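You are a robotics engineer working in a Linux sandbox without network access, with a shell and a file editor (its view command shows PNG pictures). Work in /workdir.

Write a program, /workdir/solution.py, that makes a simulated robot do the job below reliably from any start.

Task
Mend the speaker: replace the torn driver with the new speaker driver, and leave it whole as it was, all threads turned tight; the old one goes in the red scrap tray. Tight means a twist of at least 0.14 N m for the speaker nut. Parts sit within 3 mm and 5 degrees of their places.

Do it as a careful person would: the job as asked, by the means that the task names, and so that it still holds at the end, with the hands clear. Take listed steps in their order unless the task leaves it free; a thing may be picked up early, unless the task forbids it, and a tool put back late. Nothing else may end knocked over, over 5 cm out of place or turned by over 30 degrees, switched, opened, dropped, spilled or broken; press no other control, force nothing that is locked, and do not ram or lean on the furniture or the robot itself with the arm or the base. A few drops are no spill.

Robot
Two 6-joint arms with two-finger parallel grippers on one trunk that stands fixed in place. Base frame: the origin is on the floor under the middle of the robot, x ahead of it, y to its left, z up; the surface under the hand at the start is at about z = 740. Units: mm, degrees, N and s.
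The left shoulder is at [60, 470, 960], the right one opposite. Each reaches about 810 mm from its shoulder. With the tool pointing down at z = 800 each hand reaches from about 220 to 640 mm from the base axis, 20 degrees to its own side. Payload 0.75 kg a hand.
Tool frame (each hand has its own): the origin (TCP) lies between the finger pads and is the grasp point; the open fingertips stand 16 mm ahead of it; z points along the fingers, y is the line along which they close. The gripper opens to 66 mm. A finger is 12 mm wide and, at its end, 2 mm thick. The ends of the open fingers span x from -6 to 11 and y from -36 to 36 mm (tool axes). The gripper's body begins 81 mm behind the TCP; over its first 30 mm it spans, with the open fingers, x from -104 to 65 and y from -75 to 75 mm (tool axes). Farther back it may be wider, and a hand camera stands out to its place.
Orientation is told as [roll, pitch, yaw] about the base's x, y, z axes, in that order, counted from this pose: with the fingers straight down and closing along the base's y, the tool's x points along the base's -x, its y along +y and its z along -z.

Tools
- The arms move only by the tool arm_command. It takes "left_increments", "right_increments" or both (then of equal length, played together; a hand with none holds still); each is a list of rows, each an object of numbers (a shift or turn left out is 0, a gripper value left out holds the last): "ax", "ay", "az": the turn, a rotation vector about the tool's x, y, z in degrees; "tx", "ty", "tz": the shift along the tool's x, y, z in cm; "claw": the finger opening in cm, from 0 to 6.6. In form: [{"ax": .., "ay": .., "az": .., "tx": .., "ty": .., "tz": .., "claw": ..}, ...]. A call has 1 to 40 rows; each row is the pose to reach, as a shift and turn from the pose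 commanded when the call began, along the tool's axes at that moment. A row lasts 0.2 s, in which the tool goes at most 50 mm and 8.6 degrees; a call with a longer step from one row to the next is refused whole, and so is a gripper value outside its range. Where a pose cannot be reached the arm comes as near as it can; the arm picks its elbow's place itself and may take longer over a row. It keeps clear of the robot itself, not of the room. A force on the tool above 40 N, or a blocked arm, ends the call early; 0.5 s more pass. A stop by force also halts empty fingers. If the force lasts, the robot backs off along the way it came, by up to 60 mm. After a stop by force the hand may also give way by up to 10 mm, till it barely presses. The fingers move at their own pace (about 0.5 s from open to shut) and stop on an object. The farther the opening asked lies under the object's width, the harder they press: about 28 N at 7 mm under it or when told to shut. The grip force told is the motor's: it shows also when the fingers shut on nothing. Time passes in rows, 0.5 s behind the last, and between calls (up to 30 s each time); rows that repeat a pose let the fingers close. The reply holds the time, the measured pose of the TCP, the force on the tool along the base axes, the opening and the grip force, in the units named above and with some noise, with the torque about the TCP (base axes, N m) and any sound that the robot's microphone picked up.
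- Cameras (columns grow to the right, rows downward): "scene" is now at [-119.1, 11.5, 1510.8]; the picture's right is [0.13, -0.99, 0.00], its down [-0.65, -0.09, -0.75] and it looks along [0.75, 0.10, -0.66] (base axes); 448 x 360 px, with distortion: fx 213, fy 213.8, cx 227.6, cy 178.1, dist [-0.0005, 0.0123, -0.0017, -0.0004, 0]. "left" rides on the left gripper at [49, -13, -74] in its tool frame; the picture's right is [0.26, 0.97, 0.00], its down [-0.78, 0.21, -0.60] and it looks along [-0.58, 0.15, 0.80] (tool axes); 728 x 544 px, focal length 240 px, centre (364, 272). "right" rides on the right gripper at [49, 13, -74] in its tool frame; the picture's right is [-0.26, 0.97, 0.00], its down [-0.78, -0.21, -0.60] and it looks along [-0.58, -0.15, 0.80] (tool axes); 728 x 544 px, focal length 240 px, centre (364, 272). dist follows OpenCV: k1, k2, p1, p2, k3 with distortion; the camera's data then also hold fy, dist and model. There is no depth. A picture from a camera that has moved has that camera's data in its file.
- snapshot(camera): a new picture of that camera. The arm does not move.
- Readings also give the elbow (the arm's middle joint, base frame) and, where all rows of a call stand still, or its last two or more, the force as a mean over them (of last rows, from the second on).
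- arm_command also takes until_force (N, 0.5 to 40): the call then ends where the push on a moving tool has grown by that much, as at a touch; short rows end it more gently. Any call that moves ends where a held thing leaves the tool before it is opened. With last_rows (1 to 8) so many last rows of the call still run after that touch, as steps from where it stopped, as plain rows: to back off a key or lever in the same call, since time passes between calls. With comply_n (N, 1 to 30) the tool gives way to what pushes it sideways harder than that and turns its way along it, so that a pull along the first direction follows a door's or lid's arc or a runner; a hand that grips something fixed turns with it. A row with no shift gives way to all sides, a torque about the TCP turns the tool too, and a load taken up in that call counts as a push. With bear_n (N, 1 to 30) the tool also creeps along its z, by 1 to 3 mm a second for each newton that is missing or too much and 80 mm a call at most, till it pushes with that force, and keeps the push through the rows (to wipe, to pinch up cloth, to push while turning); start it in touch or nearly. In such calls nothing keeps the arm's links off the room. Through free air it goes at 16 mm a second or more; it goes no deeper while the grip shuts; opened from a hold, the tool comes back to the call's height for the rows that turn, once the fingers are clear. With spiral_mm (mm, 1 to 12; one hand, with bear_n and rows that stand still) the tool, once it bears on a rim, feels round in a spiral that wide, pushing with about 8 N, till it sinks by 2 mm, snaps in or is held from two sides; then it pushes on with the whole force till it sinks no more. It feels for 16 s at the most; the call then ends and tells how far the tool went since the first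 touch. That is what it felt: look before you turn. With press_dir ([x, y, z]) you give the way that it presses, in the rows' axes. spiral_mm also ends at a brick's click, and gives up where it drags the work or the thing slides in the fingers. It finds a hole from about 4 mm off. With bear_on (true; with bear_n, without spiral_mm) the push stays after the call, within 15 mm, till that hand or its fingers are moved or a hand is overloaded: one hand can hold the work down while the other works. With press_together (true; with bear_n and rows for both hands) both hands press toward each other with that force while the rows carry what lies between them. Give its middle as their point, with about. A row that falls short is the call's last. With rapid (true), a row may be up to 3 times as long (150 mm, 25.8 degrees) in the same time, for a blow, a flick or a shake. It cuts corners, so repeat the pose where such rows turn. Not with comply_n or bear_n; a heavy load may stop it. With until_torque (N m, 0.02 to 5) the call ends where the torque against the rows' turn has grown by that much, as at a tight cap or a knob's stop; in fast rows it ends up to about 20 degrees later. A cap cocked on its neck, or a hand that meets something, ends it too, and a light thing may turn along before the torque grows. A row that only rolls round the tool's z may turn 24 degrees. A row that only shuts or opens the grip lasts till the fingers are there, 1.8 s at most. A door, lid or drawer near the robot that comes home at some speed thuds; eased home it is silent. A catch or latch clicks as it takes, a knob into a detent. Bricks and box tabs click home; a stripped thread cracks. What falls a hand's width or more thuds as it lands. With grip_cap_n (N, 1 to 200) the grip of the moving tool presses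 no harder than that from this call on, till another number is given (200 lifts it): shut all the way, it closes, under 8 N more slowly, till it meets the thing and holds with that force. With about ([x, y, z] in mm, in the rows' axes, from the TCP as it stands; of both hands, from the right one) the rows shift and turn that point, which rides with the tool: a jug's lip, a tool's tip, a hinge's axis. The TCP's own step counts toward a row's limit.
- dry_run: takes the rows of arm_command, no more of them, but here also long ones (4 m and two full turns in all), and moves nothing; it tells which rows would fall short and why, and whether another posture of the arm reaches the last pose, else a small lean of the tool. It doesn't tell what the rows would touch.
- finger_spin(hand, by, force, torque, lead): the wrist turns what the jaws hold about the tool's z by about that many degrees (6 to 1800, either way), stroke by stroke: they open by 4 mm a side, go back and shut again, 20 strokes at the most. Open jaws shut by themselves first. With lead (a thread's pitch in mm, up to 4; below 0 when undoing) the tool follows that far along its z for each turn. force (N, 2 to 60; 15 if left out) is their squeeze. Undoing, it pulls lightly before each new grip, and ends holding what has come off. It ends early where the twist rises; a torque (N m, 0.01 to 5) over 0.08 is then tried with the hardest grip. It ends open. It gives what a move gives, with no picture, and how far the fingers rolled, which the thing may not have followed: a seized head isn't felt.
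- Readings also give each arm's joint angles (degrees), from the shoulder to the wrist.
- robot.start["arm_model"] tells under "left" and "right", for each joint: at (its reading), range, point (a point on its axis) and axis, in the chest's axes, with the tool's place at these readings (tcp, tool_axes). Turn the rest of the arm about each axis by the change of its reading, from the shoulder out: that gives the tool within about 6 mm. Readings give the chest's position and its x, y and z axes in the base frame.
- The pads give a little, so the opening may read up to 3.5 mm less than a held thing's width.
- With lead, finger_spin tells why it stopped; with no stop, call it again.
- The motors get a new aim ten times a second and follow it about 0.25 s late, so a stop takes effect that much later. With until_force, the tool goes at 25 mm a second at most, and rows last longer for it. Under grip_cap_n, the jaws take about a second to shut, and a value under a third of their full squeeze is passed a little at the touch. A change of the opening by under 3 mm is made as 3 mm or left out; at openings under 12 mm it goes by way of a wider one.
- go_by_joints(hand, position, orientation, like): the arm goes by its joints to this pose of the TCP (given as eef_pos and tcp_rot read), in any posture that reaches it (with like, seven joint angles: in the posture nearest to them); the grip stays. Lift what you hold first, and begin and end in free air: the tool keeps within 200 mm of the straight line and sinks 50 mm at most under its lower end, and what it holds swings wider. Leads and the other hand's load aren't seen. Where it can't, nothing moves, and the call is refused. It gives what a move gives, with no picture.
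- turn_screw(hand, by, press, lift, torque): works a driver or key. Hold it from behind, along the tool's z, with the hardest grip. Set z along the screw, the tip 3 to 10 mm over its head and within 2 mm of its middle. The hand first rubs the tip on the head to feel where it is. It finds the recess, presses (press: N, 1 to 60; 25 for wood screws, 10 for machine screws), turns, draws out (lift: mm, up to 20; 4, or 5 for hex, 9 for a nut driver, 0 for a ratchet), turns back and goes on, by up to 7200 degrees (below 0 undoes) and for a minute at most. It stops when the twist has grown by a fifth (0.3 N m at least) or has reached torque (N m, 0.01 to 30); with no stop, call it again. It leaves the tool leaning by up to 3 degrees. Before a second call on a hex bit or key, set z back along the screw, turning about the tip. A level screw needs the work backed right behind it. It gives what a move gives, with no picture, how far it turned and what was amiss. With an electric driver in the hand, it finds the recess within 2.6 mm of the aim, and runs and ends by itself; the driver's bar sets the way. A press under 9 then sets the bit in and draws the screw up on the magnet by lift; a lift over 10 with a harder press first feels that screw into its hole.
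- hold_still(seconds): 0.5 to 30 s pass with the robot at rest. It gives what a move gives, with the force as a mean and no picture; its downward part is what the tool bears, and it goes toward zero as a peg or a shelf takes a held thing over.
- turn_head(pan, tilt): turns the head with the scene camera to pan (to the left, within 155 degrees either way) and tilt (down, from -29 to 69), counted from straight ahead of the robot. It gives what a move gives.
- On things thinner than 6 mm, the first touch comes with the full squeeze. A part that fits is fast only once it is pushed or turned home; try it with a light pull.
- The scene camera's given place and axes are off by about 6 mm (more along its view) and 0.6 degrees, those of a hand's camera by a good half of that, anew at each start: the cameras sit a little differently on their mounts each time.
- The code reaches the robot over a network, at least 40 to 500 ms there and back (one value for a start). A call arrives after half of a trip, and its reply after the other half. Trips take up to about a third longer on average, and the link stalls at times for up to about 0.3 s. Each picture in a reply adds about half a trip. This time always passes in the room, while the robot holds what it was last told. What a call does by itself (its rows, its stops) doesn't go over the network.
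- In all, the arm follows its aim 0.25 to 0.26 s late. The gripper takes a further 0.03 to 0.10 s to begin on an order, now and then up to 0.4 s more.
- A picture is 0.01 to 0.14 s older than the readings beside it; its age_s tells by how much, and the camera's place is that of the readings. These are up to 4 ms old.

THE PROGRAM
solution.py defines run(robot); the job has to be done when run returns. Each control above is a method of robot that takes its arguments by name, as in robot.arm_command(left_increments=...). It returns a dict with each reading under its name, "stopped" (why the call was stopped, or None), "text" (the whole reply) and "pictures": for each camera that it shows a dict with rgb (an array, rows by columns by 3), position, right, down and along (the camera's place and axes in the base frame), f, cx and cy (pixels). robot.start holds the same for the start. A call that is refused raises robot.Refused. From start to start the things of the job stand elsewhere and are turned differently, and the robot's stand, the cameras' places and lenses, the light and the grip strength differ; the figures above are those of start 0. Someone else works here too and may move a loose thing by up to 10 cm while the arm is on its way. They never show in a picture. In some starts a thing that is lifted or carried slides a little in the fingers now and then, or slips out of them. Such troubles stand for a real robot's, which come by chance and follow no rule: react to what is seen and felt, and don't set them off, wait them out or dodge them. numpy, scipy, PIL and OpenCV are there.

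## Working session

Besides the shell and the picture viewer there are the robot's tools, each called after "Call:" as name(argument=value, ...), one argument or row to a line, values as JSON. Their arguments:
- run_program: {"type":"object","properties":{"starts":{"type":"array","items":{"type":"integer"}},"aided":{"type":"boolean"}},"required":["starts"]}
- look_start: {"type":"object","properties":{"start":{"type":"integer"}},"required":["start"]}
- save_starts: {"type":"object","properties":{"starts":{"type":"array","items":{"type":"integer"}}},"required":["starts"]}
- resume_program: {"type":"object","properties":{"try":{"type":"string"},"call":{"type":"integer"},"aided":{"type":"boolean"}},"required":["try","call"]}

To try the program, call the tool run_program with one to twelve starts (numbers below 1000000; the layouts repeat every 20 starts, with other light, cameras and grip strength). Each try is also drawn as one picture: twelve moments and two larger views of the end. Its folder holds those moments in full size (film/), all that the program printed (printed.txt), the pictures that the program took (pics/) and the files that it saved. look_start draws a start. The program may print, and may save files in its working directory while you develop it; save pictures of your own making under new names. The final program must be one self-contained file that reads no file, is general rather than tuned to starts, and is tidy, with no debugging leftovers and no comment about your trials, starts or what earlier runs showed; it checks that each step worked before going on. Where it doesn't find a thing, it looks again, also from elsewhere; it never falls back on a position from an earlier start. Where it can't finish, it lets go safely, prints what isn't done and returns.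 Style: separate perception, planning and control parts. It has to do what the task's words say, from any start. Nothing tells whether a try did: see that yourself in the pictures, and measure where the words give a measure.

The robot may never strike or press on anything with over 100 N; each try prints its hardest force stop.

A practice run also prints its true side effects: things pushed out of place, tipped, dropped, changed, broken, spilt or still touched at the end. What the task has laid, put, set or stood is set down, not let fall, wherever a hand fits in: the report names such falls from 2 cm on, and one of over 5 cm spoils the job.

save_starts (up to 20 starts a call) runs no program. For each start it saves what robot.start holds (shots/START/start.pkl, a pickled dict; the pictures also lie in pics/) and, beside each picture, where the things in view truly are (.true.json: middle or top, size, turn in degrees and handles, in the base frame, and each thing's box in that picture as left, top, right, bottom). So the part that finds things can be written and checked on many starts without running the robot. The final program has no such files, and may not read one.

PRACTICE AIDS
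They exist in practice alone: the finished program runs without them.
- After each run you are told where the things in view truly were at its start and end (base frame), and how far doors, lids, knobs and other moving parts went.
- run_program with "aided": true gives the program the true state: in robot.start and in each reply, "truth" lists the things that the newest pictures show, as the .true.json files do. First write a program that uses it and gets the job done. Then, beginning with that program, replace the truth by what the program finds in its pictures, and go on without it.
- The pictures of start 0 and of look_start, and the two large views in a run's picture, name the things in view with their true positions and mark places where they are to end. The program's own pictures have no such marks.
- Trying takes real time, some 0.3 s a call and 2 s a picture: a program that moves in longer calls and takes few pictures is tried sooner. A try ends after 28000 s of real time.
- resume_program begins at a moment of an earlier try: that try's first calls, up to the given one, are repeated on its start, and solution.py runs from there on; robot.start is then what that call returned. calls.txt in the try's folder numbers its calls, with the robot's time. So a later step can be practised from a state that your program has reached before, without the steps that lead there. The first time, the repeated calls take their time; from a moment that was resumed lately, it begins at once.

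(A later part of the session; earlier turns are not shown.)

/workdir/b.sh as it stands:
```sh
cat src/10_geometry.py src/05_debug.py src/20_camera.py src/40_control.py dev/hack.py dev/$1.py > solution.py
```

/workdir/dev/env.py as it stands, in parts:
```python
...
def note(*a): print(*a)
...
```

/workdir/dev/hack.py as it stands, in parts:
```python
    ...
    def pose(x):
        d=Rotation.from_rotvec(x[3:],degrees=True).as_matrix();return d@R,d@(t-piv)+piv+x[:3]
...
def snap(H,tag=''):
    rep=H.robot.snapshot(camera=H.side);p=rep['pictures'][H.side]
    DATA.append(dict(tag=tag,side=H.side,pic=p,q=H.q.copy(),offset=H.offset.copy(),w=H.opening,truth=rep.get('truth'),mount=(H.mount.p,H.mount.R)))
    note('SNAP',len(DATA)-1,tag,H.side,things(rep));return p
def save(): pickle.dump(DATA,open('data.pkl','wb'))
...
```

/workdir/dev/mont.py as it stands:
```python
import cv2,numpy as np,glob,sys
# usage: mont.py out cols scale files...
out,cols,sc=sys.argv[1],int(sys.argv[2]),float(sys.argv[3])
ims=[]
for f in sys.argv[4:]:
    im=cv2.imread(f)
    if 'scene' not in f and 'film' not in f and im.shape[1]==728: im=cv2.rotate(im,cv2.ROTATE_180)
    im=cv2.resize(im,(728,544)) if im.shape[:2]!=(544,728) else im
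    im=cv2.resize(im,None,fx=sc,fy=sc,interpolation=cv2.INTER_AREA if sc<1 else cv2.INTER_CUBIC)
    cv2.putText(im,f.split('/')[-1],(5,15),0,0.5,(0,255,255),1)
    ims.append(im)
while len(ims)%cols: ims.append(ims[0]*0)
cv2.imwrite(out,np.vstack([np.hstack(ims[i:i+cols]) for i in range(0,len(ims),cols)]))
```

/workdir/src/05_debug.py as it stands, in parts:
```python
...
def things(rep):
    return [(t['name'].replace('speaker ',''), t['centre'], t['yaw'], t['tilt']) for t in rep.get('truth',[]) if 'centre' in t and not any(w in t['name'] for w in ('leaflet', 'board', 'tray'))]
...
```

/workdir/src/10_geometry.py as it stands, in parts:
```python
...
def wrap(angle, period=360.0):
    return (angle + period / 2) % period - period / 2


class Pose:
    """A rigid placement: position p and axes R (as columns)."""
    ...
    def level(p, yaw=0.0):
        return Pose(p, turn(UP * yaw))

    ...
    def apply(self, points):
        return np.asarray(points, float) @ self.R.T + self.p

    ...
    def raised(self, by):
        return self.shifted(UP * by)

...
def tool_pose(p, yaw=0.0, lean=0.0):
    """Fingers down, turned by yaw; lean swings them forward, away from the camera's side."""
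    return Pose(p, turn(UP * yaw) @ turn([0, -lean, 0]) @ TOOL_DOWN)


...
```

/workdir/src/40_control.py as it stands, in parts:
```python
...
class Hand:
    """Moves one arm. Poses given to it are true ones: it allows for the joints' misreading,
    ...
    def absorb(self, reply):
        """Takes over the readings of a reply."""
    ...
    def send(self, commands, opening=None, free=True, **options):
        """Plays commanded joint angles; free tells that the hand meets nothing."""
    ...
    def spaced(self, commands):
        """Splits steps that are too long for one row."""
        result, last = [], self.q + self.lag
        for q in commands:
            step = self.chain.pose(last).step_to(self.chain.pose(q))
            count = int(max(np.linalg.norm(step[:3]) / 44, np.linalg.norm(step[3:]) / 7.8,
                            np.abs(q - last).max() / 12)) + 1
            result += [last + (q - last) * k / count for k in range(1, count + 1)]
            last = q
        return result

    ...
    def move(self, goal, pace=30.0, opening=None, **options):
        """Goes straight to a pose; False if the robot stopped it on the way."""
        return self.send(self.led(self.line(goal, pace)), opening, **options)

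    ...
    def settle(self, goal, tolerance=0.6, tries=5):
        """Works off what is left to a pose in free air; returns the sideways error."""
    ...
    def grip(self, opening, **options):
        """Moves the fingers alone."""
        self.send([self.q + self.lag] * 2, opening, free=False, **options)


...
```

Call:
run_program(
  starts=[12],
  aided=true,
)

```text
start 12: the program ran to its end; ended at 411 s after 75 calls; force stops 0; side effects: sk plate is still touched; sk nut1 is still touched; picture: runs/012_start12/film.png
truly, at the start (base frame, mm): speaker body middle [326.0, 106.0, 789.0], turned -88.0 degrees; speaker driver middle [393.0, 342.0, 763.0], turned -19.0 degrees; speaker grille middle [326.0, 106.0, 817.0], turned -88.0 degrees; red scrap tray top [322.0, -188.0, 744.0], turned -74.0 degrees; scrap tray middle [322.0, -188.0, 750.0], turned -74.0 degrees; work board middle [461.0, 208.0, 745.0], turned -88.0 degrees; speaker leaflet middle [635.0, 213.0, 883.0], turned -88.0 degrees
truly, at the end (base frame, mm): speaker body middle [322.0, 101.0, 789.0], turned -79.0 degrees; speaker driver middle [317.0, 127.0, 798.0], turned -79.0 degrees; speaker driver middle [393.0, 342.0, 763.0], turned -19.0 degrees; driver clamp middle [322.0, 102.0, 816.0], turned -79.0 degrees; speaker nut middle [309.0, 169.0, 826.0], turned -78.0 degrees; speaker nut middle [336.0, 32.0, 827.0], turned 0.0 degrees; speaker grille middle [437.0, 109.0, 771.0], turned -87.0 degrees; torn driver middle [328.0, 74.0, 798.0], turned -79.0 degrees; red scrap tray top [322.0, -188.0, 744.0], turned -74.0 degrees; scrap tray middle [322.0, -188.0, 750.0], turned -74.0 degrees; work board middle [461.0, 208.0, 745.0], turned -88.0 degrees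; speaker leaflet middle [635.0, 213.0, 883.0], turned -88.0 degrees
```

```bash
cd /workdir; tail -n +38 runs/012_start12/log.txt | sed "s/('driver', \[393.0, 342.0, 763.0\], -19.0, 0),//; s/\.0,/,/g; s/\.0\]/]/g" | grep -v "^SNAP.*open" | cut -c1-700; cat runs/012_start12/printed.txt | tail
```

```text
  l t=32.2 n=6 p=[328.4 104.6 825.9] lag=[-0.1  1.   0.3  0.   0.2 -0.1] F=[-0.1 -0.8  2.5] T=[0.04 0.06 0.04] w=65.9 g=0.1 {} 
SNAP 9 pull left [('body', [328, 107, 789], -87, 0),  ('grille', [328, 107, 817], -87, 0)]
  l t=33.5 n=2 p=[328.6 104.7 825.4] lag=[-0.1  0.6  0.2 -0.   0.2 -0. ] F=[ 0.4 -1.4  4.1] T=[0.1  0.07 0.  ] w=55.3 g=32.7 {} 
  r t=35.3 n=6 p=[327.4  51.5 778.7] lag=[-0.1  3.6  2.3 -1.  -1.9 -0.5] F=[-1.7 -5.3 30.6] T=[0.28 0.17 0.44] w=55.9 g=32.5 {} 
  l t=36.2 n=2 p=[328.6 104.7 825.3] lag=[-0.  -1.  -0.8  0.3 -0.2  0. ] F=[-3.5  4.3 -9.5] T=[-0.17 -0.46  0.21] w=55.3 g=33.2 {} 
  l t=37.2 n=2 p=[328.6 104.7 825.4] lag=[-0.  -1.4 -1.   0.3 -0.4  0. ] F=[ -3.2   4.  -13.7] T=[-0.18 -0.27  0.09] w=55.3 g=33.9 {} 
  l t=38.2 n=2 p=[328.7 104.8 825.5] lag=[-0.  -1.8 -1.2  0.5 -0.6 -0. ] F=[ -3.9   3.6 -20.8] T=[-0.13 -0.17  0.1 ] w=55.3 g=32.5 {} 
  l t=39.2 n=2 p=[329.6 104.2 828.7] lag=[ 0.1 -2.  -1.1  0.3 -1.4  0.3] F=[-5.   7.2 -8.3] T=[-0.04 -0.02  0.  ] w=55.3 g=33.0 {} heard: pop
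  l t=40.2 n=2 p=[327.7 104.  834.3] lag=[ 0.1 -1.3  0.3  0.3  0.1 -0.3] F=[ 1.5 -0.3 -3.2] T=[-0.07 -0.01 -0.02] w=55.3 g=33.0 {} 
SNAP 10 gap right [('body', [328, 107, 789], -87, 0),  ('driver clamp', [328, 107, 815], -87, 0), ('grille', [327, 107, 826], -87, 1)]
  l t=42.5 n=8 p=[324.3 107.5 891. ] lag=[-0.3 -0.4 -1.  -0.3  0.5  0.4] F=[-0.2  0.1 -3.5] T=[-0.02 -0.05  0.03] w=55.3 g=32.6 {} 
  r t=43.9 n=4 p=[327.8  52.  778.6] lag=[-0.1 -0.1  0.4  1.   0.5 -1.3] F=[-1.7 -3.4  0.2] T=[ 0.21 -0.13 -0.22] w=55.9 g=32.8 {} 
  r t=45.1 n=2 p=[327.8  53.1 780.4] lag=[-0.1 -0.   0.5  1.   0.2 -1. ] F=[-2.7 -2.8  1.7] T=[0.06 0.03 0.07] w=65.9 g=0.1 {} 
  r t=46.9 n=6 p=[330.7  -8.4 786.6] lag=[-0.3 -0.7  0.4  0.1  0.2 -0.4] F=[ 3.   4.3 -4.5] T=[-0.09 -0.03 -0.04] w=65.9 g=0.0 {} 
  r t=48.2 n=4 p=[330.   -9.1 866.8] lag=[-0.3 -0.6 -0.3 -0.5 -0.   0.7] F=[ 1.8  2.5 -3. ] T=[0.03 0.02 0.02] w=65.9 g=0.1 {} 
SNAP 11 side right [('body', [329, 107, 789], -87, 0), ('driver', [393, 343, 763], -19, 0), ('driver clamp', [329, 107, 815], -87, 0), ('nut', [325, 177, 826], -87, 0), ('nut', [332, 37, 826], -87, 0), ('grille', [325, 109, 884], -87, 1)]
  r t=55.0 n=30 p=[ 329.9 -250.  1001.6] lag=[ 0.  -0.6  0.  -0.7 -0.3  1. ] F=[ 0.5  0.4 -2.7] T=[0.08 0.   0.03] w=65.9 g=0.0 {} 
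  l t=56.7 n=5 p=[436.5 108.  896.7] lag=[-0.2  0.5  0.6 -0.2 -0.8 -0.5] F=[-5.5  4.1 -0.7] T=[-0.01 -0.04  0.06] w=55.3 g=33.7 {} 
SNAP 12 carry left [('body', [329, 107, 789], -87, 0), ('driver', [393, 343, 763], -19, 0), ('driver clamp', [329, 107, 815], -87, 0), ('nut', [325, 177, 826], -87, 0), ('nut', [332, 37, 826], -87, 0), ('grille', [436, 109, 888], -87, 1), ('torn driver', [330, 80, 798], -87, 0)]
  l t=58.4 n=5 p=[441.6 105.6 794.9] lag=[ 0.3  0.5  1.5  0.2 -0.6 -0.4] F=[ 0.7 -0.2  1. ] T=[0.02 0.04 0.04] w=55.3 g=33.0 {} 
  l t=60.6 n=9 p=[437.4 107.7 778.7] lag=[ 0.2  1.4  0.3  0.2 -0.6 -0.3] F=[-0.6  0.4 -0.2] T=[-0.04 -0.13  0.02] w=55.3 g=32.9 {'until_force': 5} stopped in row 8 (left hand): the force on the tool changed by as much as was asked; the commanded pose now lies on the row's line, as far along as the tool got
  l t=61.8 n=2 p=[436.9 107.9 778.7] lag=[ 0.2  0.5  0.1  0.  -0.3 -0.2] F=[-1.1  1.2  1. ] T=[-0.01 -0.03  0.03] w=65.9 g=0.0 {} 
  l t=63.6 n=6 p=[434.8 112.2 894.7] lag=[-0.3 -0.2 -1.1  0.2  0.6 -0.1] F=[ 0.  -0.2 -2.9] T=[-0.06 -0.02 -0.02] w=65.9 g=0.1 {} 
SNAP 13 grille left [('body', [329, 107, 789], -87, 0), ('driver', [393, 343, 763], -19, 0), ('driver clamp', [329, 107, 815], -87, 0), ('nut', [325, 177, 826], -87, 0), ('nut', [332, 37, 826], -87, 0), ('grille', [437, 109, 771], -87, 0), ('torn driver', [330, 80, 798], -87, 0)]
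  l t=65.3 n=5 p=[328.2 102.5 937.1] lag=[-0.  -0.2  1.   0.5  0.1 -0.4] F=[ 3.7 -4.5  0.2] T=[-0.04 -0.01 -0.06] w=65.9 g=0.0 {} 
  l t=66.6 n=3 p=[324.9 106.1 885.2] lag=[-0.4  1.3  0.2  0.4 -0.5 -0.7] F=[-0.2 -0.2  0.6] T=[ 0.02 -0.02  0.05] w=65.9 g=0.0 {} 
  l t=68.1 n=4 p=[328.4 176.3 900.8] lag=[ 0.3 -1.2  1.2  0.2 -0.8  0.2] F=[ 3.2 -5.  -1.1] T=[0.07 0.   0.06] w=65.9 g=0.1 {} 
  l t=69.2 n=2 p=[323.7 180.4 865. ] lag=[ 0.8  1.2 -0.6 -0.2  0.3  0.9] F=[0.2 0.1 1.7] T=[ 0.01 -0.02 -0.1 ] w=65.9 g=0.1 {} 
  l t=71.3 n=7 p=[326.   41.3 893.7] lag=[ 0.3  0.9 -1.9 -0.1  0.7  0.1] F=[-3.2  5.9 -0.6] T=[-0.04  0.01 -0.08] w=65.9 g=0.1 {} 
  l t=72.4 n=2 p=[329.5  33.5 867.6] lag=[ 0.1  0.5  1.   0.2 -0.4 -0.4] F=[ 0.  -0.4  1.5] T=[0.   0.09 0.  ] w=65.9 g=0.0 {} 
  l t=73.5 n=1 p=[330.   35.1 859. ] lag=[-0.6  0.5  0.2  0.2  0.1 -0.3] F=[ 0.4 -0.4  1.3] T=[0.06 0.02 0.02] w=40.1 g=0.0 {} 
  l t=74.3 n=1 p=[331.7  36.7 860.4] lag=[-0.4 -0.7 -0.1  0.2 -0.2 -0.4] F=[-3.5  3.2 -0.3] T=[-0.04 -0.01  0.02] w=40.1 g=0.1 {} 
  l t=75.1 n=1 p=[333.1  36.8 860.6] lag=[-0.3 -0.7  0.4  0.2 -0.3 -0.4] F=[-1.1 -0.4 -1.1] T=[0.03 0.03 0.05] w=40.1 g=0.1 {} 
SNAP 20 hover left [('body', [329, 107, 789], -87, 0), ('driver', [327, 134, 798], -87, 0), ('driver', [393, 343, 763], -19, 0), ('driver clamp', [329, 107, 815], -87, 0), ('nut', [325, 177, 826], -87, 0), ('nut', [332, 37, 826], -87, 0), ('grille', [437, 109, 771], -87, 0), ('torn driver', [330, 80, 798], -87, 0)]
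  l t=76.4 n=3 p=[334.1  36.4 836.1] lag=[-0.1  0.1  0.8 -0.  -0.3  0.1] F=[-0.5 -1.   1.9] T=[ 0.07 -0.01  0.1 ] w=40.1 g=0.0 {} 
SNAP 21 atnut left [('body', [329, 107, 789], -87, 0), ('driver', [327, 134, 798], -87, 0), ('driver', [393, 343, 763], -19, 0), ('driver clamp', [329, 107, 815], -87, 0), ('nut', [325, 177, 826], -87, 0), ('nut', [332, 37, 826], -87, 0), ('grille', [437, 109, 771], -87, 0), ('torn driver', [330, 80, 798], -87, 0)]
SPIN [331.36  30.   835.78] -88.62523269565784 65.9 [ 57.23  39.73  73.16   3.93  65.91 146.74] fingers rolled: -40.0 | strokes: 2
SNAP 22 spun left [('body', [325, 105, 789], -84, 0), ('driver', [322, 132, 798], -84, 0), ('driver', [393, 343, 763], -19, 0), ('driver clamp', [325, 105, 815], -84, 0), ('nut', [317, 175, 826], -84, 0), ('nut', [332, 35, 826], -44, 0), ('grille', [437, 109, 771], -87, 0), ('torn driver', [327, 78, 798], -84, 0)]
SPIN [333.77  36.39 836.2 ] -88.41264524940044 65.9 [ 56.75  39.23  74.     3.58  66.09 146.6 ] fingers rolled: -148.0 | strokes: 3
SNAP 23 spun left [('body', [320, 101, 789], -79, 0), ('driver', [315, 127, 798], -79, 0),  ('driver clamp', [321, 101, 816], -78, 0), ('nut', [307, 170, 826], -79, 0), ('nut', [334, 32, 826], 106, 0), ('grille', [437, 109, 771], -87, 0), ('torn driver', [326, 75, 798], -79, 0)]
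SPIN [335.3   30.81 839.07] -89.00896355345598 65.9 [ 57.1   40.29  71.45   3.13  67.82 146.53] fingers rolled: -151.0 | strokes: 3
SNAP 24 spun left [('body', [321, 101, 789], -78, 0), ('driver', [316, 127, 798], -78, 0),  ('driver clamp', [321, 101, 816], -78, 0), ('nut', [307, 169, 826], -78, 0), ('nut', [335, 32, 827], -104, 0), ('grille', [437, 109, 771], -87, 0), ('torn driver', [327, 75, 798], -79, 0)]
SPIN [335.01  30.52 831.75] -90.33232162766804 65.9 [ 56.88  40.41  72.72   3.89  65.74 144.69] fingers rolled: -94.0 | strokes: 4
SNAP 25 spun left [('body', [322, 100, 789], -79, 0), ('driver', [317, 127, 798], -79, 0),  ('driver clamp', [323, 100, 816], -79, 0), ('nut', [309, 169, 826], -78, 0), ('nut', [336, 32, 827], -14, 0), ('grille', [437, 109, 771], -87, 0), ('torn driver', [328, 74, 798], -79, 0)]
SPIN [330.8   24.99 835.59] -113.80398968185969 16.9 [ 57.26  40.33  72.09   4.82  66.08 121.26] fingers rolled: -2.0 | strokes: 2 | stopped: the grip shut on nothing
SNAP 26 spun left [('body', [322, 101, 789], -79, 0),  ('driver clamp', [322, 102, 816], -79, 0), ('nut', [309, 169, 826], -78, 0), ('nut', [336, 32, 827], 0, 0), ('grille', [437, 109, 771], -87, 0), ('torn driver', [328, 74, 798], -79, 0)]
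```

```bash
cd /workdir; ls runs/012_start12/pics/*.png | tail -18 | xargs -n1 basename | tr '\n' ' '; F=($(ls runs/012_start12/pics/*.png | grep -v scene | tail -16)); python3 dev/mont.py pics/a.png 2 1 ${F[0]} ${F[1]} ${F[3]} ${F[4]} ; python3 dev/mont.py pics/b.png 2 1 ${F[5]} ${F[6]} ${F[9]} ${F[10]}; cat runs/012_start12/calls.txt | tail -14
```

```text
030_left.png 039_right.png 047_right.png 051_left.png 057_left.png 059_left.png 062_left.png 064_left.png 066_left.png 068_left.png 071_left.png 075_left.png 077_left.png 080_left.png 083_left.png 086_left.png 089_left.png 092_left.png 62 75.1 s arm_command
63 75.1 s snapshot
64 76.4 s arm_command
65 76.5 s snapshot
66 143.9 s finger_spin
67 143.9 s snapshot
68 212.2 s finger_spin
69 212.2 s snapshot
70 278.8 s finger_spin
71 278.9 s snapshot
72 348.3 s finger_spin
73 348.4 s snapshot
74 410.5 s finger_spin
75 410.6 s snapshot
```

View /workdir/pics/a.png

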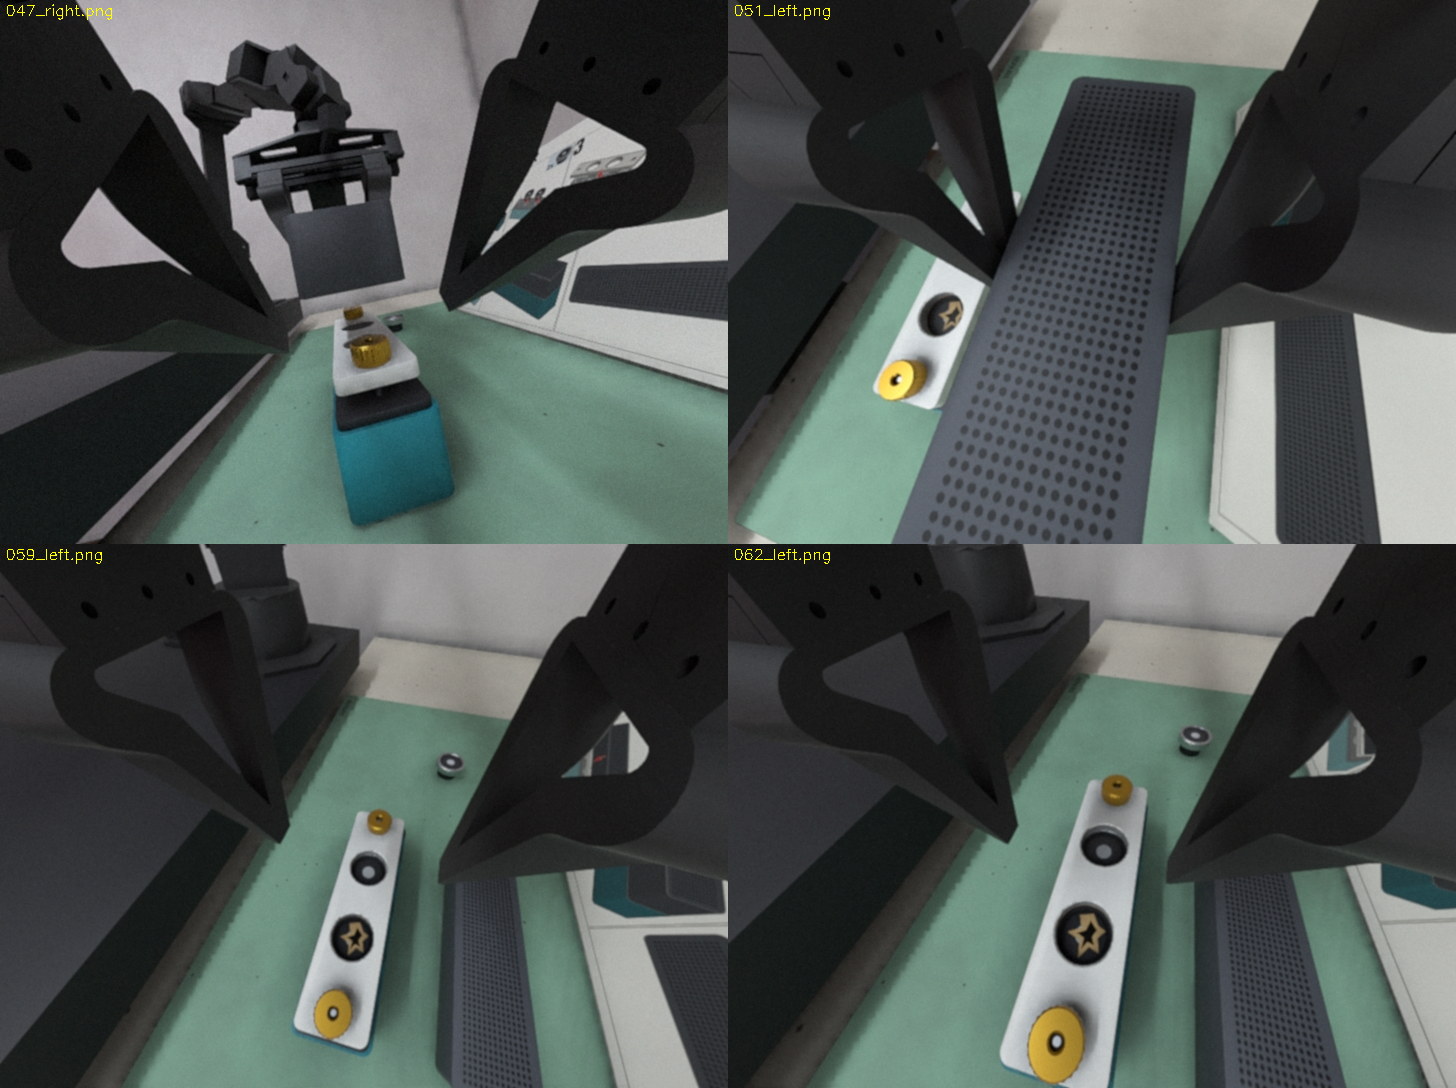

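View /workdir/pics/b.png

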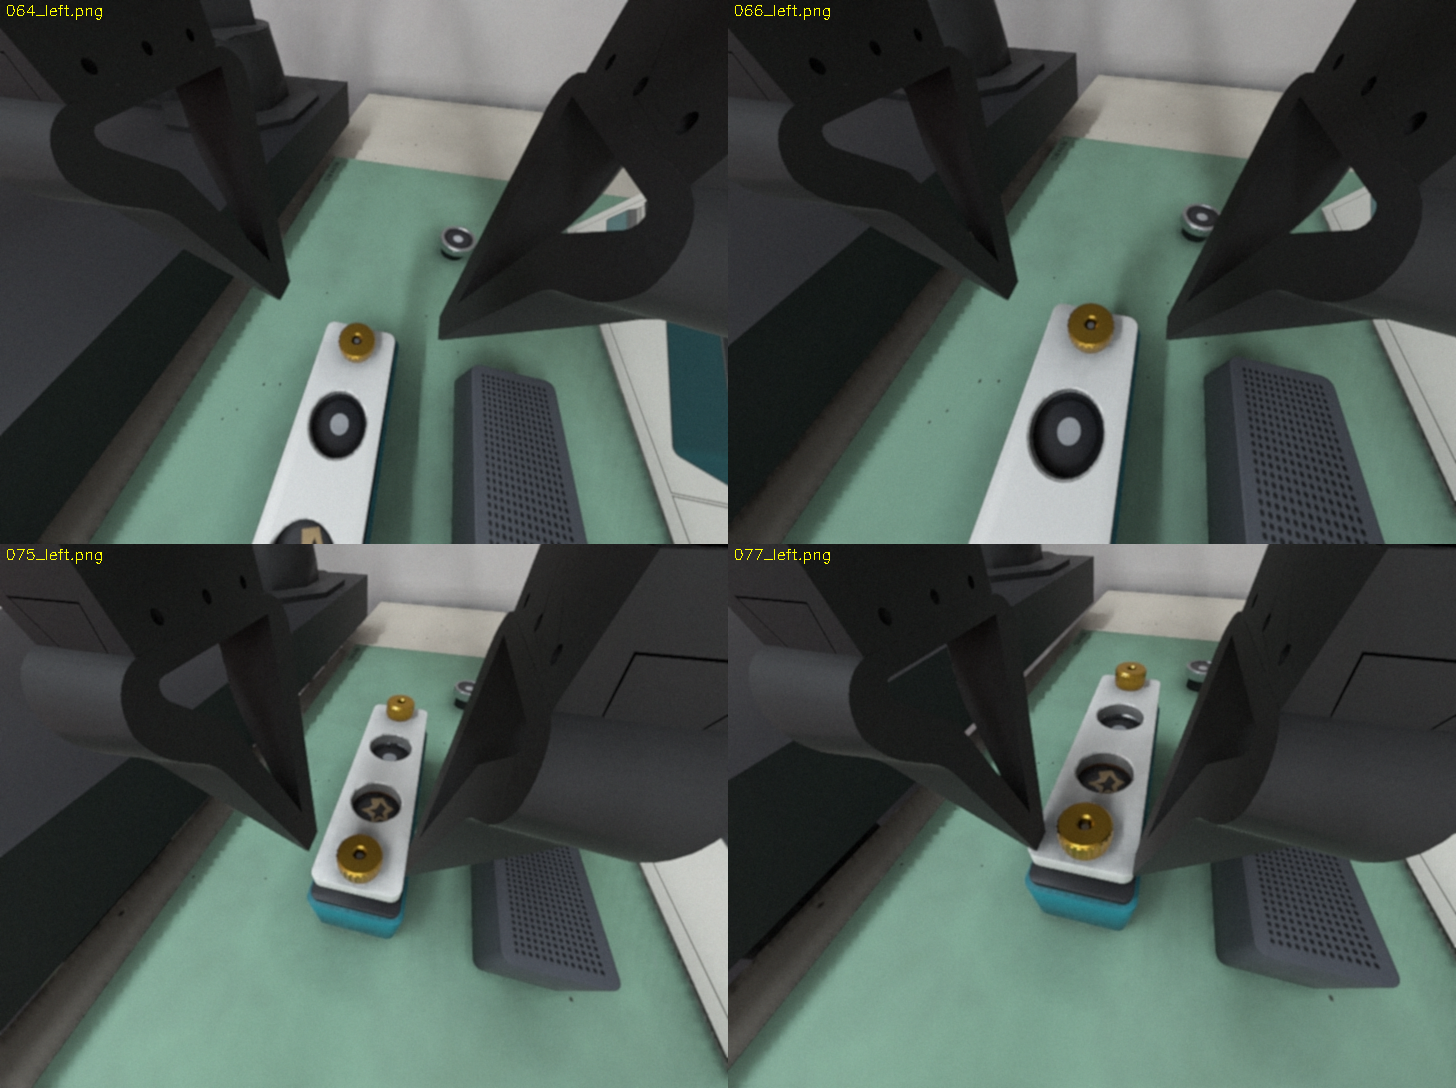

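```bash
cd /workdir; python3 - <<'E'
s=open('src/40_control.py').read()
s=s.replace('''            count = int(max(np.linalg.norm(step[:3]) / 44, np.linalg.norm(step[3:]) / 7.8,
                            np.abs(q - last).max() / 12)) + 1
''','''            count = int(max(np.linalg.norm(step[:3]) / 44, np.linalg.norm(step[3:]) / 7.8,
                            np.abs(q - last).max() / 12)) + 1
            if np.abs(q - last)[:5].max() < 1e-6:
                count = int(abs(q[5] - last[5]) / 23) + 1
''')
open('src/40_control.py','w').write(s)
open('dev/hack.py','a').write('''
def restore(robot,f):
    S=pickle.load(open(f,'rb'));st=dict(S['start']);st.update({k:v for k,v in robot.start.items() if k.startswith(('left_','right_'))})
    class Rb:
        start=st
        def __getattr__(s,k): return getattr(robot,k)
    rb=Rb();HH=[]
    for side,(o,p,R,lag) in zip(('left','right'),S['H']):
        H=Hand(rb,side);H.offset=o;H.mount=Pose(p,R);HH.append(H)
    rep=robot.hold_still(seconds=.5)
    for H in HH:
        H.absorb(rep);H.lag=np.zeros(6)
    return HH[0],HH[1],Pose.level(*S['sp']),rep
def truepose(T,name,yaw):
    b=[t for t in T if t['name']==name][0]
    return Pose.level([*b['centre'][:2],0],yaw+wrap(b['yaw']-yaw,180))
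def brief(robot,*names):
    return [t for t in things(robot.hold_still(seconds=.5)) if t[0] in names]
def roll(H,by,step=22,**k):
    n=int(np.ceil(abs(by)/step));c=H.q+H.lag
    return H.send([c+np.r_[0,0,0,0,0,by*i/n] for i in range(1,n+1)],free=False,**k)
''')
E
cat > dev/e3.py <<'E'
def run(robot):
    try: job(robot)
    finally: save()
def job(robot):
    L,R,sp,rep=restore(robot,'/workdir/dev/state12.pkl');yaw=sp.yaw
    g=tool_pose(sp.apply([-70,0,839.5]),yaw)
    L.move(g.raised(22),opening=34);L.settle(g.raised(22));L.move(g,10);snap(L,'atnut')
    note('axis',L.chain.axes[5]@L.chain.tool.R[:,2],L.q)
    L.grip(0);note(brief(robot,'body','nut'));L.grip(32);roll(L,160-90-L.q[5]);L.grip(0);note(brief(robot,'body','nut'));L.grip(32);roll(L,160-L.q[5]);L.grip(0);note(brief(robot,'body','nut'))
    for i in range(12):
        roll(L,-1.5);note('T',L.q[5].round(1),L.lag[5].round(2),L.torque[2],brief(robot,'body','nut'))
    for k in range(11):
        roll(L,-160-L.q[5]);note('STROKE',k,L.pose.p,L.opening,brief(robot,'body','nut'));snap(L,'stroke')
        L.grip(32);roll(L,160-L.q[5]);note(brief(robot,'body','nut'))
        if k%3==2: L.move(L.pose.raised(2.5),10)
        L.grip(0)
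        if L.opening<15: break
E
sh b.sh e3
```

```text
(no output)
```

Call:
resume_program(
  try="012_start12",
  call=63,
  aided=true,
)

```text
start 12: the program ran to its end; ended at 123 s after 45 calls; force stops 0; side effects: none; picture: runs/013_start12/film.png
truly, at the start (base frame, mm): speaker body middle [326.0, 106.0, 789.0], turned -88.0 degrees; speaker driver middle [393.0, 342.0, 763.0], turned -19.0 degrees; speaker grille middle [326.0, 106.0, 817.0], turned -88.0 degrees; red scrap tray top [322.0, -188.0, 744.0], turned -74.0 degrees; scrap tray middle [322.0, -188.0, 750.0], turned -74.0 degrees; work board middle [461.0, 208.0, 745.0], turned -88.0 degrees; speaker leaflet middle [635.0, 213.0, 883.0], turned -88.0 degrees
truly, at the end (base frame, mm): speaker body middle [312.0, 111.0, 789.0], turned -68.0 degrees; speaker driver middle [302.0, 136.0, 798.0], turned -68.0 degrees; speaker driver middle [393.0, 343.0, 763.0], turned -19.0 degrees; driver clamp middle [312.0, 111.0, 815.0], turned -68.0 degrees; speaker nut middle [286.0, 175.0, 826.0], turned -73.0 degrees; speaker grille middle [437.0, 109.0, 771.0], turned -87.0 degrees; torn driver middle [323.0, 86.0, 798.0], turned -69.0 degrees; red scrap tray top [322.0, -188.0, 744.0], turned -74.0 degrees; scrap tray middle [322.0, -188.0, 750.0], turned -74.0 degrees; work board middle [461.0, 208.0, 745.0], turned -88.0 degrees; speaker leaflet middle [635.0, 213.0, 883.0], turned -88.0 degrees
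```

```bash
cd /workdir; d=$(ls -d runs/013*); cat $d/log.txt | sed "s/\.0,/,/g; s/\.0\]/]/g" | grep -v "^SNAP" | awk '!/^  l/ || NR<14 || /n=1[0-9]/' | cut -c1-260; tail $d/printed.txt
```

```text
  l t=77.8 n=1 p=[332.7  36.5 861. ] lag=[ 0.2 -0.7  0.2  0.1  0.3  0.6] F=[ 4.  -5.1 -0.8] T=[ 0.03 -0.01 -0.06] w=34.0 g=0.0 {} 
  l t=79.0 n=3 p=[333.7  35.5 841.2] lag=[ 0.3  0.6  0.7 -0.3 -0.2  0.6] F=[ 0.1 -0.6  1.6] T=[ 0.03  0.04 -0.01] w=34.0 g=0.0 {} 
axis -0.9999996708875915 [ 56.93  38.16  74.94   3.28  65.03 147.98]
  l t=80.3 n=2 p=[332.6  35.7 840. ] lag=[ 0.2  0.5  0.1 -0.2 -0.   0.2] F=[-1.5  0.4  2.6] T=[-0.02 -0.09 -0.06] w=20.1 g=33.0 {} 
[('body', [329, 107, 790], -87, 0), ('nut', [326, 177, 826], -87, 0), ('nut', [333, 37, 826], -87, 0)]
  l t=82.6 n=2 p=[332.3  36.7 839.9] lag=[ 0.2  0.5  0.1 -0.1 -0.3  0.1] F=[-1.6  1.1  0.9] T=[-0.04 -0.03 -0.06] w=32.1 g=0.0 {} 
  l t=84.0 n=4 p=[331.8  37.6 837.2] lag=[ 0.2  0.4 -0.4 -0.2  0.1 -1.1] F=[-2.4  1.8  0.7] T=[-0.02 -0.01  0.03] w=32.1 g=0.0 {} 
  l t=85.2 n=2 p=[331.3  38.9 837.4] lag=[ 0.2  0.5 -0.4 -0.2 -0.2 -0.6] F=[-3.1  4.7  0.4] T=[ 0.12 -0.12  0.14] w=20.3 g=32.8 {} 
[('body', [328, 107, 789], -87, 0), ('nut', [324, 177, 826], -87, 0), ('nut', [332, 37, 826], -87, 0)]
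  l t=87.5 n=2 p=[331.8  39.1 837.3] lag=[ 0.2  0.4 -0.3 -0.  -0.3 -0.6] F=[-1.5  3.   0.7] T=[ 0.01  0.06 -0.01] w=32.3 g=0.0 {} 
  l t=89.1 n=5 p=[331.8  38.5 837.3] lag=[ 0.2  0.4 -0.3 -0.1 -0.2  0.2] F=[-0.7  2.5  0.2] T=[-0.07  0.01 -0.04] w=32.3 g=0.0 {} 
  l t=90.3 n=2 p=[331.8  38.7 836.9] lag=[ 0.3  0.4 -0.4 -0.1 -0.  -0.4] F=[ 0.6 -0.5  1.9] T=[ 0.04 -0.03  0.04] w=20.3 g=32.8 {} 
[('body', [328, 107, 789], -87, 0), ('nut', [324, 177, 826], -87, 0), ('nut', [332, 37, 826], -87, 0)]
T 159.3 -1.42 0.26 [('body', [328, 107, 789], -87, 0), ('nut', [324, 177, 826], -87, 0), ('nut', [332, 37, 826], -87, 0)]
T 157.6 -1.14 0.18 [('body', [328, 106, 789], -86, 0), ('nut', [323, 176, 826], -91, 0), ('nut', [333, 36, 826], -175, 0)]
T 156.2 -1.27 0.34 [('body', [328, 106, 789], -86, 0), ('nut', [323, 176, 826], -91, 0), ('nut', [333, 36, 826], -176, 0)]
T 154.7 -1.28 0.32 [('body', [328, 106, 789], -86, 0), ('nut', [323, 176, 826], -91, 0), ('nut', [333, 36, 826], -176, 0)]
T 153.5 -1.54 0.32 [('body', [328, 106, 789], -86, 0), ('nut', [323, 176, 826], -91, 0), ('nut', [333, 36, 826], -176, 0)]
T 151.7 -1.26 0.32 [('body', [328, 106, 789], -86, 0), ('nut', [323, 176, 826], -91, 0), ('nut', [333, 36, 826], -176, 0)]
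T 150.2 -1.32 0.3 [('body', [328, 106, 789], -86, 0), ('nut', [323, 176, 826], -91, 0), ('nut', [333, 36, 826], -176, 0)]
T 148.6 -1.21 0.22 [('body', [328, 106, 789], -86, 0), ('nut', [323, 176, 826], -91, 0), ('nut', [333, 36, 826], -176, 0)]
T 146.7 -0.73 0.24 [('body', [328, 106, 789], -86, 0), ('nut', [323, 176, 826], -91, 0), ('nut', [333, 36, 826], -176, 0)]
T 145.4 -0.97 0.22 [('body', [328, 106, 789], -86, 0), ('nut', [323, 176, 826], -91, 0), ('nut', [333, 36, 826], -176, 0)]
T 143.9 -0.99 0.19 [('body', [328, 106, 789], -86, 0), ('nut', [323, 176, 826], -91, 0), ('nut', [333, 36, 826], -176, 0)]
T 141.6 -0.2 0.12 [('body', [328, 106, 789], -86, 0), ('nut', [323, 176, 826], -91, 0), ('nut', [333, 36, 826], -176, 0)]
  l t=115.8 n=14 p=[322.6  33.9 839.6] lag=[  -0.6    0.7   -0.3   -0.9   -0.7 -179. ] F=[ 1.7 -3.6 -0.6] T=[ 0.11  0.   -0.07] w=0.0 g=23.7 {} stopped in row 6 (left hand): the held thing left the tool; the commanded pose is now the measured one
STROKE 0 [322.62  33.93 839.57] 0.0 [('body', [314, 97, 790], -71, 2), ('nut', [293, 164, 827], -76, 2), ('nut', [338, 31, 827], -161, 2)]
[('body', [312, 111, 789], -68, 0)]
```

```bash
cd /workdir; d=$(ls -d runs/013*); grep -n "heard\|n=1 " $d/log.txt | cut -c1-220; tail -8 $d/log.txt | cut -c1-250
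```

```text
1:  l t=77.8 n=1 p=[332.7  36.5 861. ] lag=[ 0.2 -0.7  0.2  0.1  0.3  0.6] F=[ 4.  -5.1 -0.8] T=[ 0.03 -0.01 -0.06] w=34.0 g=0.0 {} 
15:  l t=92.1 n=1 p=[331.9  38.6 836.9] lag=[ 0.2  0.4 -0.4  0.  -0.  -1.4] F=[-2.2  0.4  0.9] T=[-0.03 -0.06  0.26] w=20.3 g=33.3 {} 
17:  l t=94.0 n=1 p=[331.9  38.5 836.8] lag=[ 0.2  0.4 -0.4  0.   0.  -1.1] F=[ 1.1 -1.5  5.9] T=[0.2  0.   0.18] w=20.3 g=33.1 {} 
19:  l t=95.9 n=1 p=[332.6  37.8 836.6] lag=[ 0.3  0.4 -0.5 -0.3  0.3 -1.3] F=[ 0.3 -0.4  1. ] T=[-0.01 -0.07  0.34] w=20.7 g=32.9 {} 
21:  l t=97.7 n=1 p=[332.6  37.8 836.6] lag=[ 0.3  0.5 -0.5 -0.3  0.4 -1.3] F=[-0.8 -0.9  0.9] T=[0.05 0.01 0.32] w=20.7 g=32.8 {} 
23:  l t=99.6 n=1 p=[332.5  37.8 836.6] lag=[ 0.3  0.4 -0.5 -0.2  0.4 -1.5] F=[-0.3 -0.7  1.6] T=[0.02 0.04 0.32] w=20.7 g=32.9 {} 
25:  l t=101.5 n=1 p=[332.5  37.8 836.6] lag=[ 0.3  0.4 -0.5 -0.3  0.4 -1.3] F=[-1.9  1.6  1.1] T=[-0.04  0.01  0.32] w=20.7 g=33.1 {} 
27:  l t=103.3 n=1 p=[332.5  37.7 836.6] lag=[ 0.3  0.4 -0.4 -0.2  0.3 -1.3] F=[-2.1  0.3  1.5] T=[ 0.02 -0.03  0.3 ] w=20.7 g=32.9 {} 
29:  l t=105.1 n=1 p=[332.5  37.7 836.6] lag=[ 0.3  0.4 -0.5 -0.2  0.4 -1.2] F=[-0.2 -2.6  3.9] T=[0.08 0.   0.22] w=20.7 g=33.0 {} 
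31:  l t=107.0 n=1 p=[332.5  37.7 836.6] lag=[ 0.3  0.4 -0.4 -0.4  0.3 -0.7] F=[-0.2  0.5  1.4] T=[ 0.02 -0.1   0.24] w=20.7 g=32.9 {} 
33:  l t=108.8 n=1 p=[332.4  37.8 836.5] lag=[ 0.3  0.4 -0.5 -0.3  0.3 -1. ] F=[-1.1  0.7  0.2] T=[-0.09  0.01  0.22] w=20.7 g=32.8 {} 
35:  l t=110.7 n=1 p=[332.5  37.6 836.5] lag=[ 0.3  0.4 -0.5 -0.2  0.4 -1. ] F=[ 1.6 -3.9  3.1] T=[0.08 0.06 0.19] w=20.7 g=32.8 {} 
37:  l t=112.5 n=1 p=[332.5  38.1 836.6] lag=[ 0.4  0.4 -0.5 -0.4  0.2 -0.2] F=[-1.7  1.1 -0.1] T=[-0.04 -0.11  0.12] w=20.5 g=32.9 {} 
T 141.6 -0.2 0.12 [('body', [328.0, 106.0, 789.0], -86.0, 0), ('nut', [323.0, 176.0, 826.0], -91.0, 0), ('nut', [333.0, 36.0, 826.0], -176.0, 0)]
  l t=115.8 n=14 p=[322.6  33.9 839.6] lag=[  -0.6    0.7   -0.3   -0.9   -0.7 -179. ] F=[ 1.7 -3.6 -0.6] T=[ 0.11  0.   -0.07] w=0.0 g=23.7 {} stopped in row 6 (left hand): the held thing left the tool; the commanded pose is now the measured one
STROKE 0 [322.62  33.93 839.57] 0.0 [('body', [314.0, 97.0, 790.0], -71.0, 2), ('nut', [293.0, 164.0, 827.0], -76.0, 2), ('nut', [338.0, 31.0, 827.0], -161.0, 2)]
SNAP 1 stroke left [('body', [314.0, 97.0, 790.0], -71.0, 2), ('driver', [305.0, 123.0, 799.0], -71.0, 2), ('driver', [393.0, 343.0, 763.0], -19.0, 0), ('driver clamp', [315.0, 98.0, 816.0], -71.0, 2), ('grille', [437.0, 109.0, 771.0], -87.0, 0), ('t
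  l t=118.4 n=2 p=[318.8  31.4 840.2] lag=[-0.6  0.7 -0.3 -0.5  0.  -0.4] F=[-0.1 -2.   0.8] T=[-0.05  0.02 -0.02] w=31.9 g=0.1 {} 
  l t=120.3 n=7 p=[321.6  29.9 842.1] lag=[-0.6  0.7  0.1 -0.2  0.2  0.3] F=[-0.2 -1.  -0.2] T=[-0.15 -0.08 -0.19] w=32.1 g=0.5 {} 
[('body', [312.0, 111.0, 789.0], -68.0, 0)]
  l t=122.6 n=2 p=[321.5  32.2 842.2] lag=[-0.4  0.7  0.1 -0.1 -0.4 -0.4] F=[-2.   1.8  0.4] T=[-0.06  0.01 -0.05] w=0.0 g=26.0 {} 
```

View /workdir/runs/013_start12/film.png

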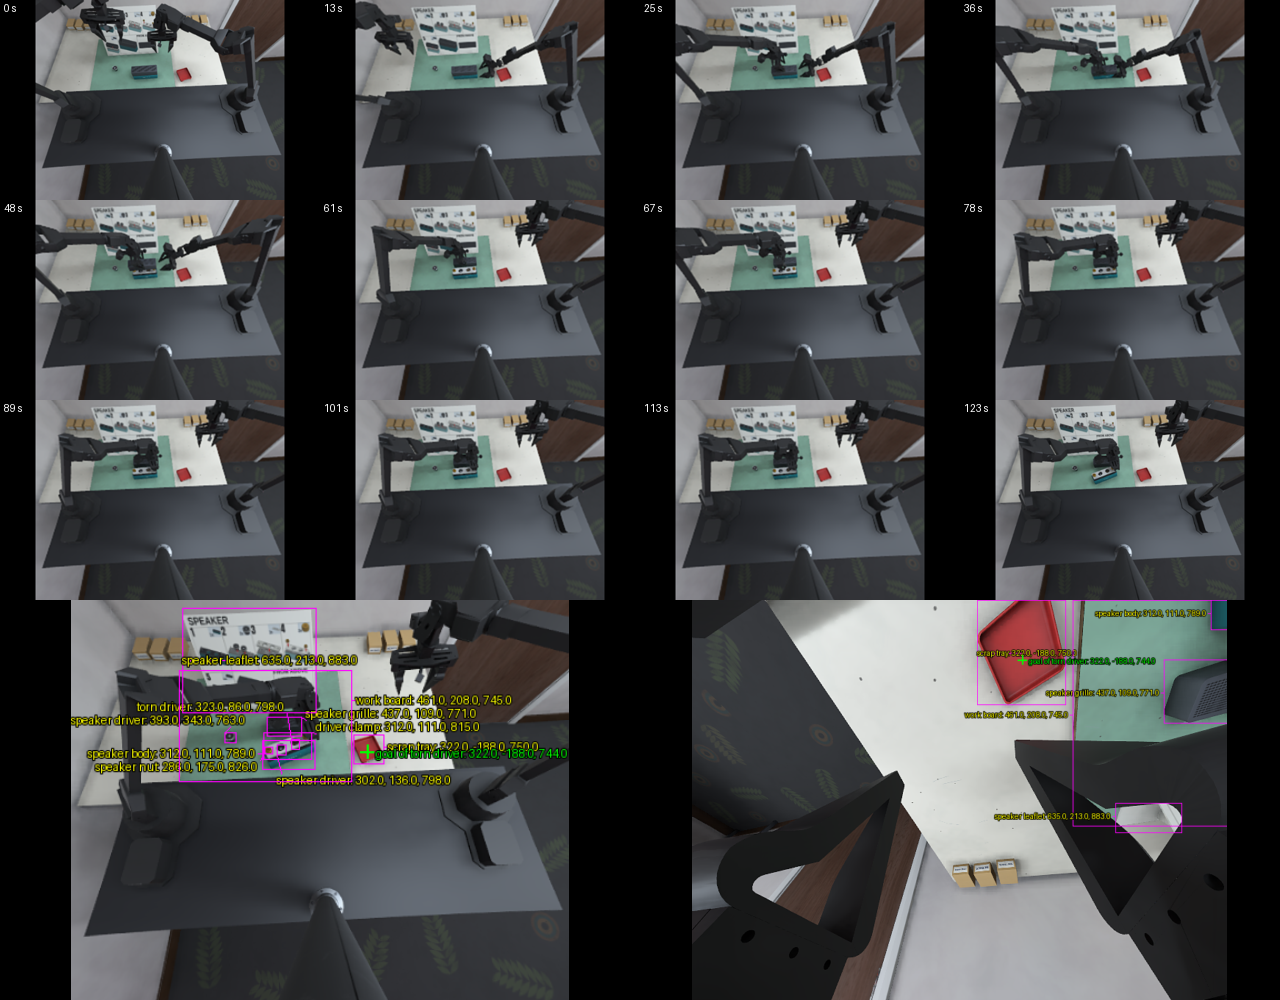

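```bash
cd /workdir; cat > dev/e3.py <<'E'
def run(robot):
    try: job(robot)
    finally: save()
def job(robot):
    L,R,sp,rep=restore(robot,'/workdir/dev/state12.pkl');yaw=sp.yaw
    g=tool_pose(sp.apply([-70,0,840.5]),yaw)
    L.move(g.raised(22),opening=34);L.settle(g.raised(22));L.move(g,10);snap(L,'atnut')
    L.grip(0);note(brief(robot,'body','nut'));L.grip(32);roll(L,-70-L.q[5]);L.grip(0);note(brief(robot,'body','nut'));L.grip(32);roll(L,-160-L.q[5]);L.grip(0);note(brief(robot,'body','nut'))
    for i in range(14):
        roll(L,1.0 if i<8 else 4);note('T',L.q[5].round(1),L.lag[5].round(2),L.torque[2],brief(robot,'body','nut'))
    for k in range(11):
        roll(L,160-L.q[5]);snap(L,'stroke');note('STROKE',k,L.pose.p,L.opening,brief(robot,'body','nut'))
        L.grip(32);roll(L,-160-L.q[5]);note(brief(robot,'body','nut'))
        if k%3==2: L.move(L.pose.raised(2.5),10)
        L.grip(0)
        if L.opening<15: break
E
sh b.sh e3
```

```text
(no output)
```

Call:
resume_program(
  try="012_start12",
  call=63,
  aided=true,
)

```text
start 12: the program ran to its end; ended at 207 s after 98 calls; force stops 0; side effects: none; picture: runs/014_start12/film.png
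truly, at the start (base frame, mm): speaker body middle [326.0, 106.0, 789.0], turned -88.0 degrees; speaker driver middle [393.0, 342.0, 763.0], turned -19.0 degrees; speaker grille middle [326.0, 106.0, 817.0], turned -88.0 degrees; red scrap tray top [322.0, -188.0, 744.0], turned -74.0 degrees; scrap tray middle [322.0, -188.0, 750.0], turned -74.0 degrees; work board middle [461.0, 208.0, 745.0], turned -88.0 degrees; speaker leaflet middle [635.0, 213.0, 883.0], turned -88.0 degrees
truly, at the end (base frame, mm): speaker body middle [305.0, 97.0, 789.0], turned -69.0 degrees; speaker driver middle [296.0, 122.0, 798.0], turned -69.0 degrees; speaker driver middle [393.0, 342.0, 763.0], turned -19.0 degrees; driver clamp middle [306.0, 97.0, 816.0], turned -69.0 degrees; speaker nut middle [280.0, 162.0, 826.0], turned -69.0 degrees; speaker nut middle [331.0, 31.0, 831.0], turned -10.0 degrees; speaker grille middle [437.0, 109.0, 771.0], turned -87.0 degrees; torn driver middle [315.0, 72.0, 798.0], turned -69.0 degrees; red scrap tray top [322.0, -188.0, 744.0], turned -74.0 degrees; scrap tray middle [322.0, -188.0, 750.0], turned -74.0 degrees; work board middle [461.0, 208.0, 745.0], turned -88.0 degrees; speaker leaflet middle [635.0, 213.0, 883.0], turned -88.0 degrees
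```

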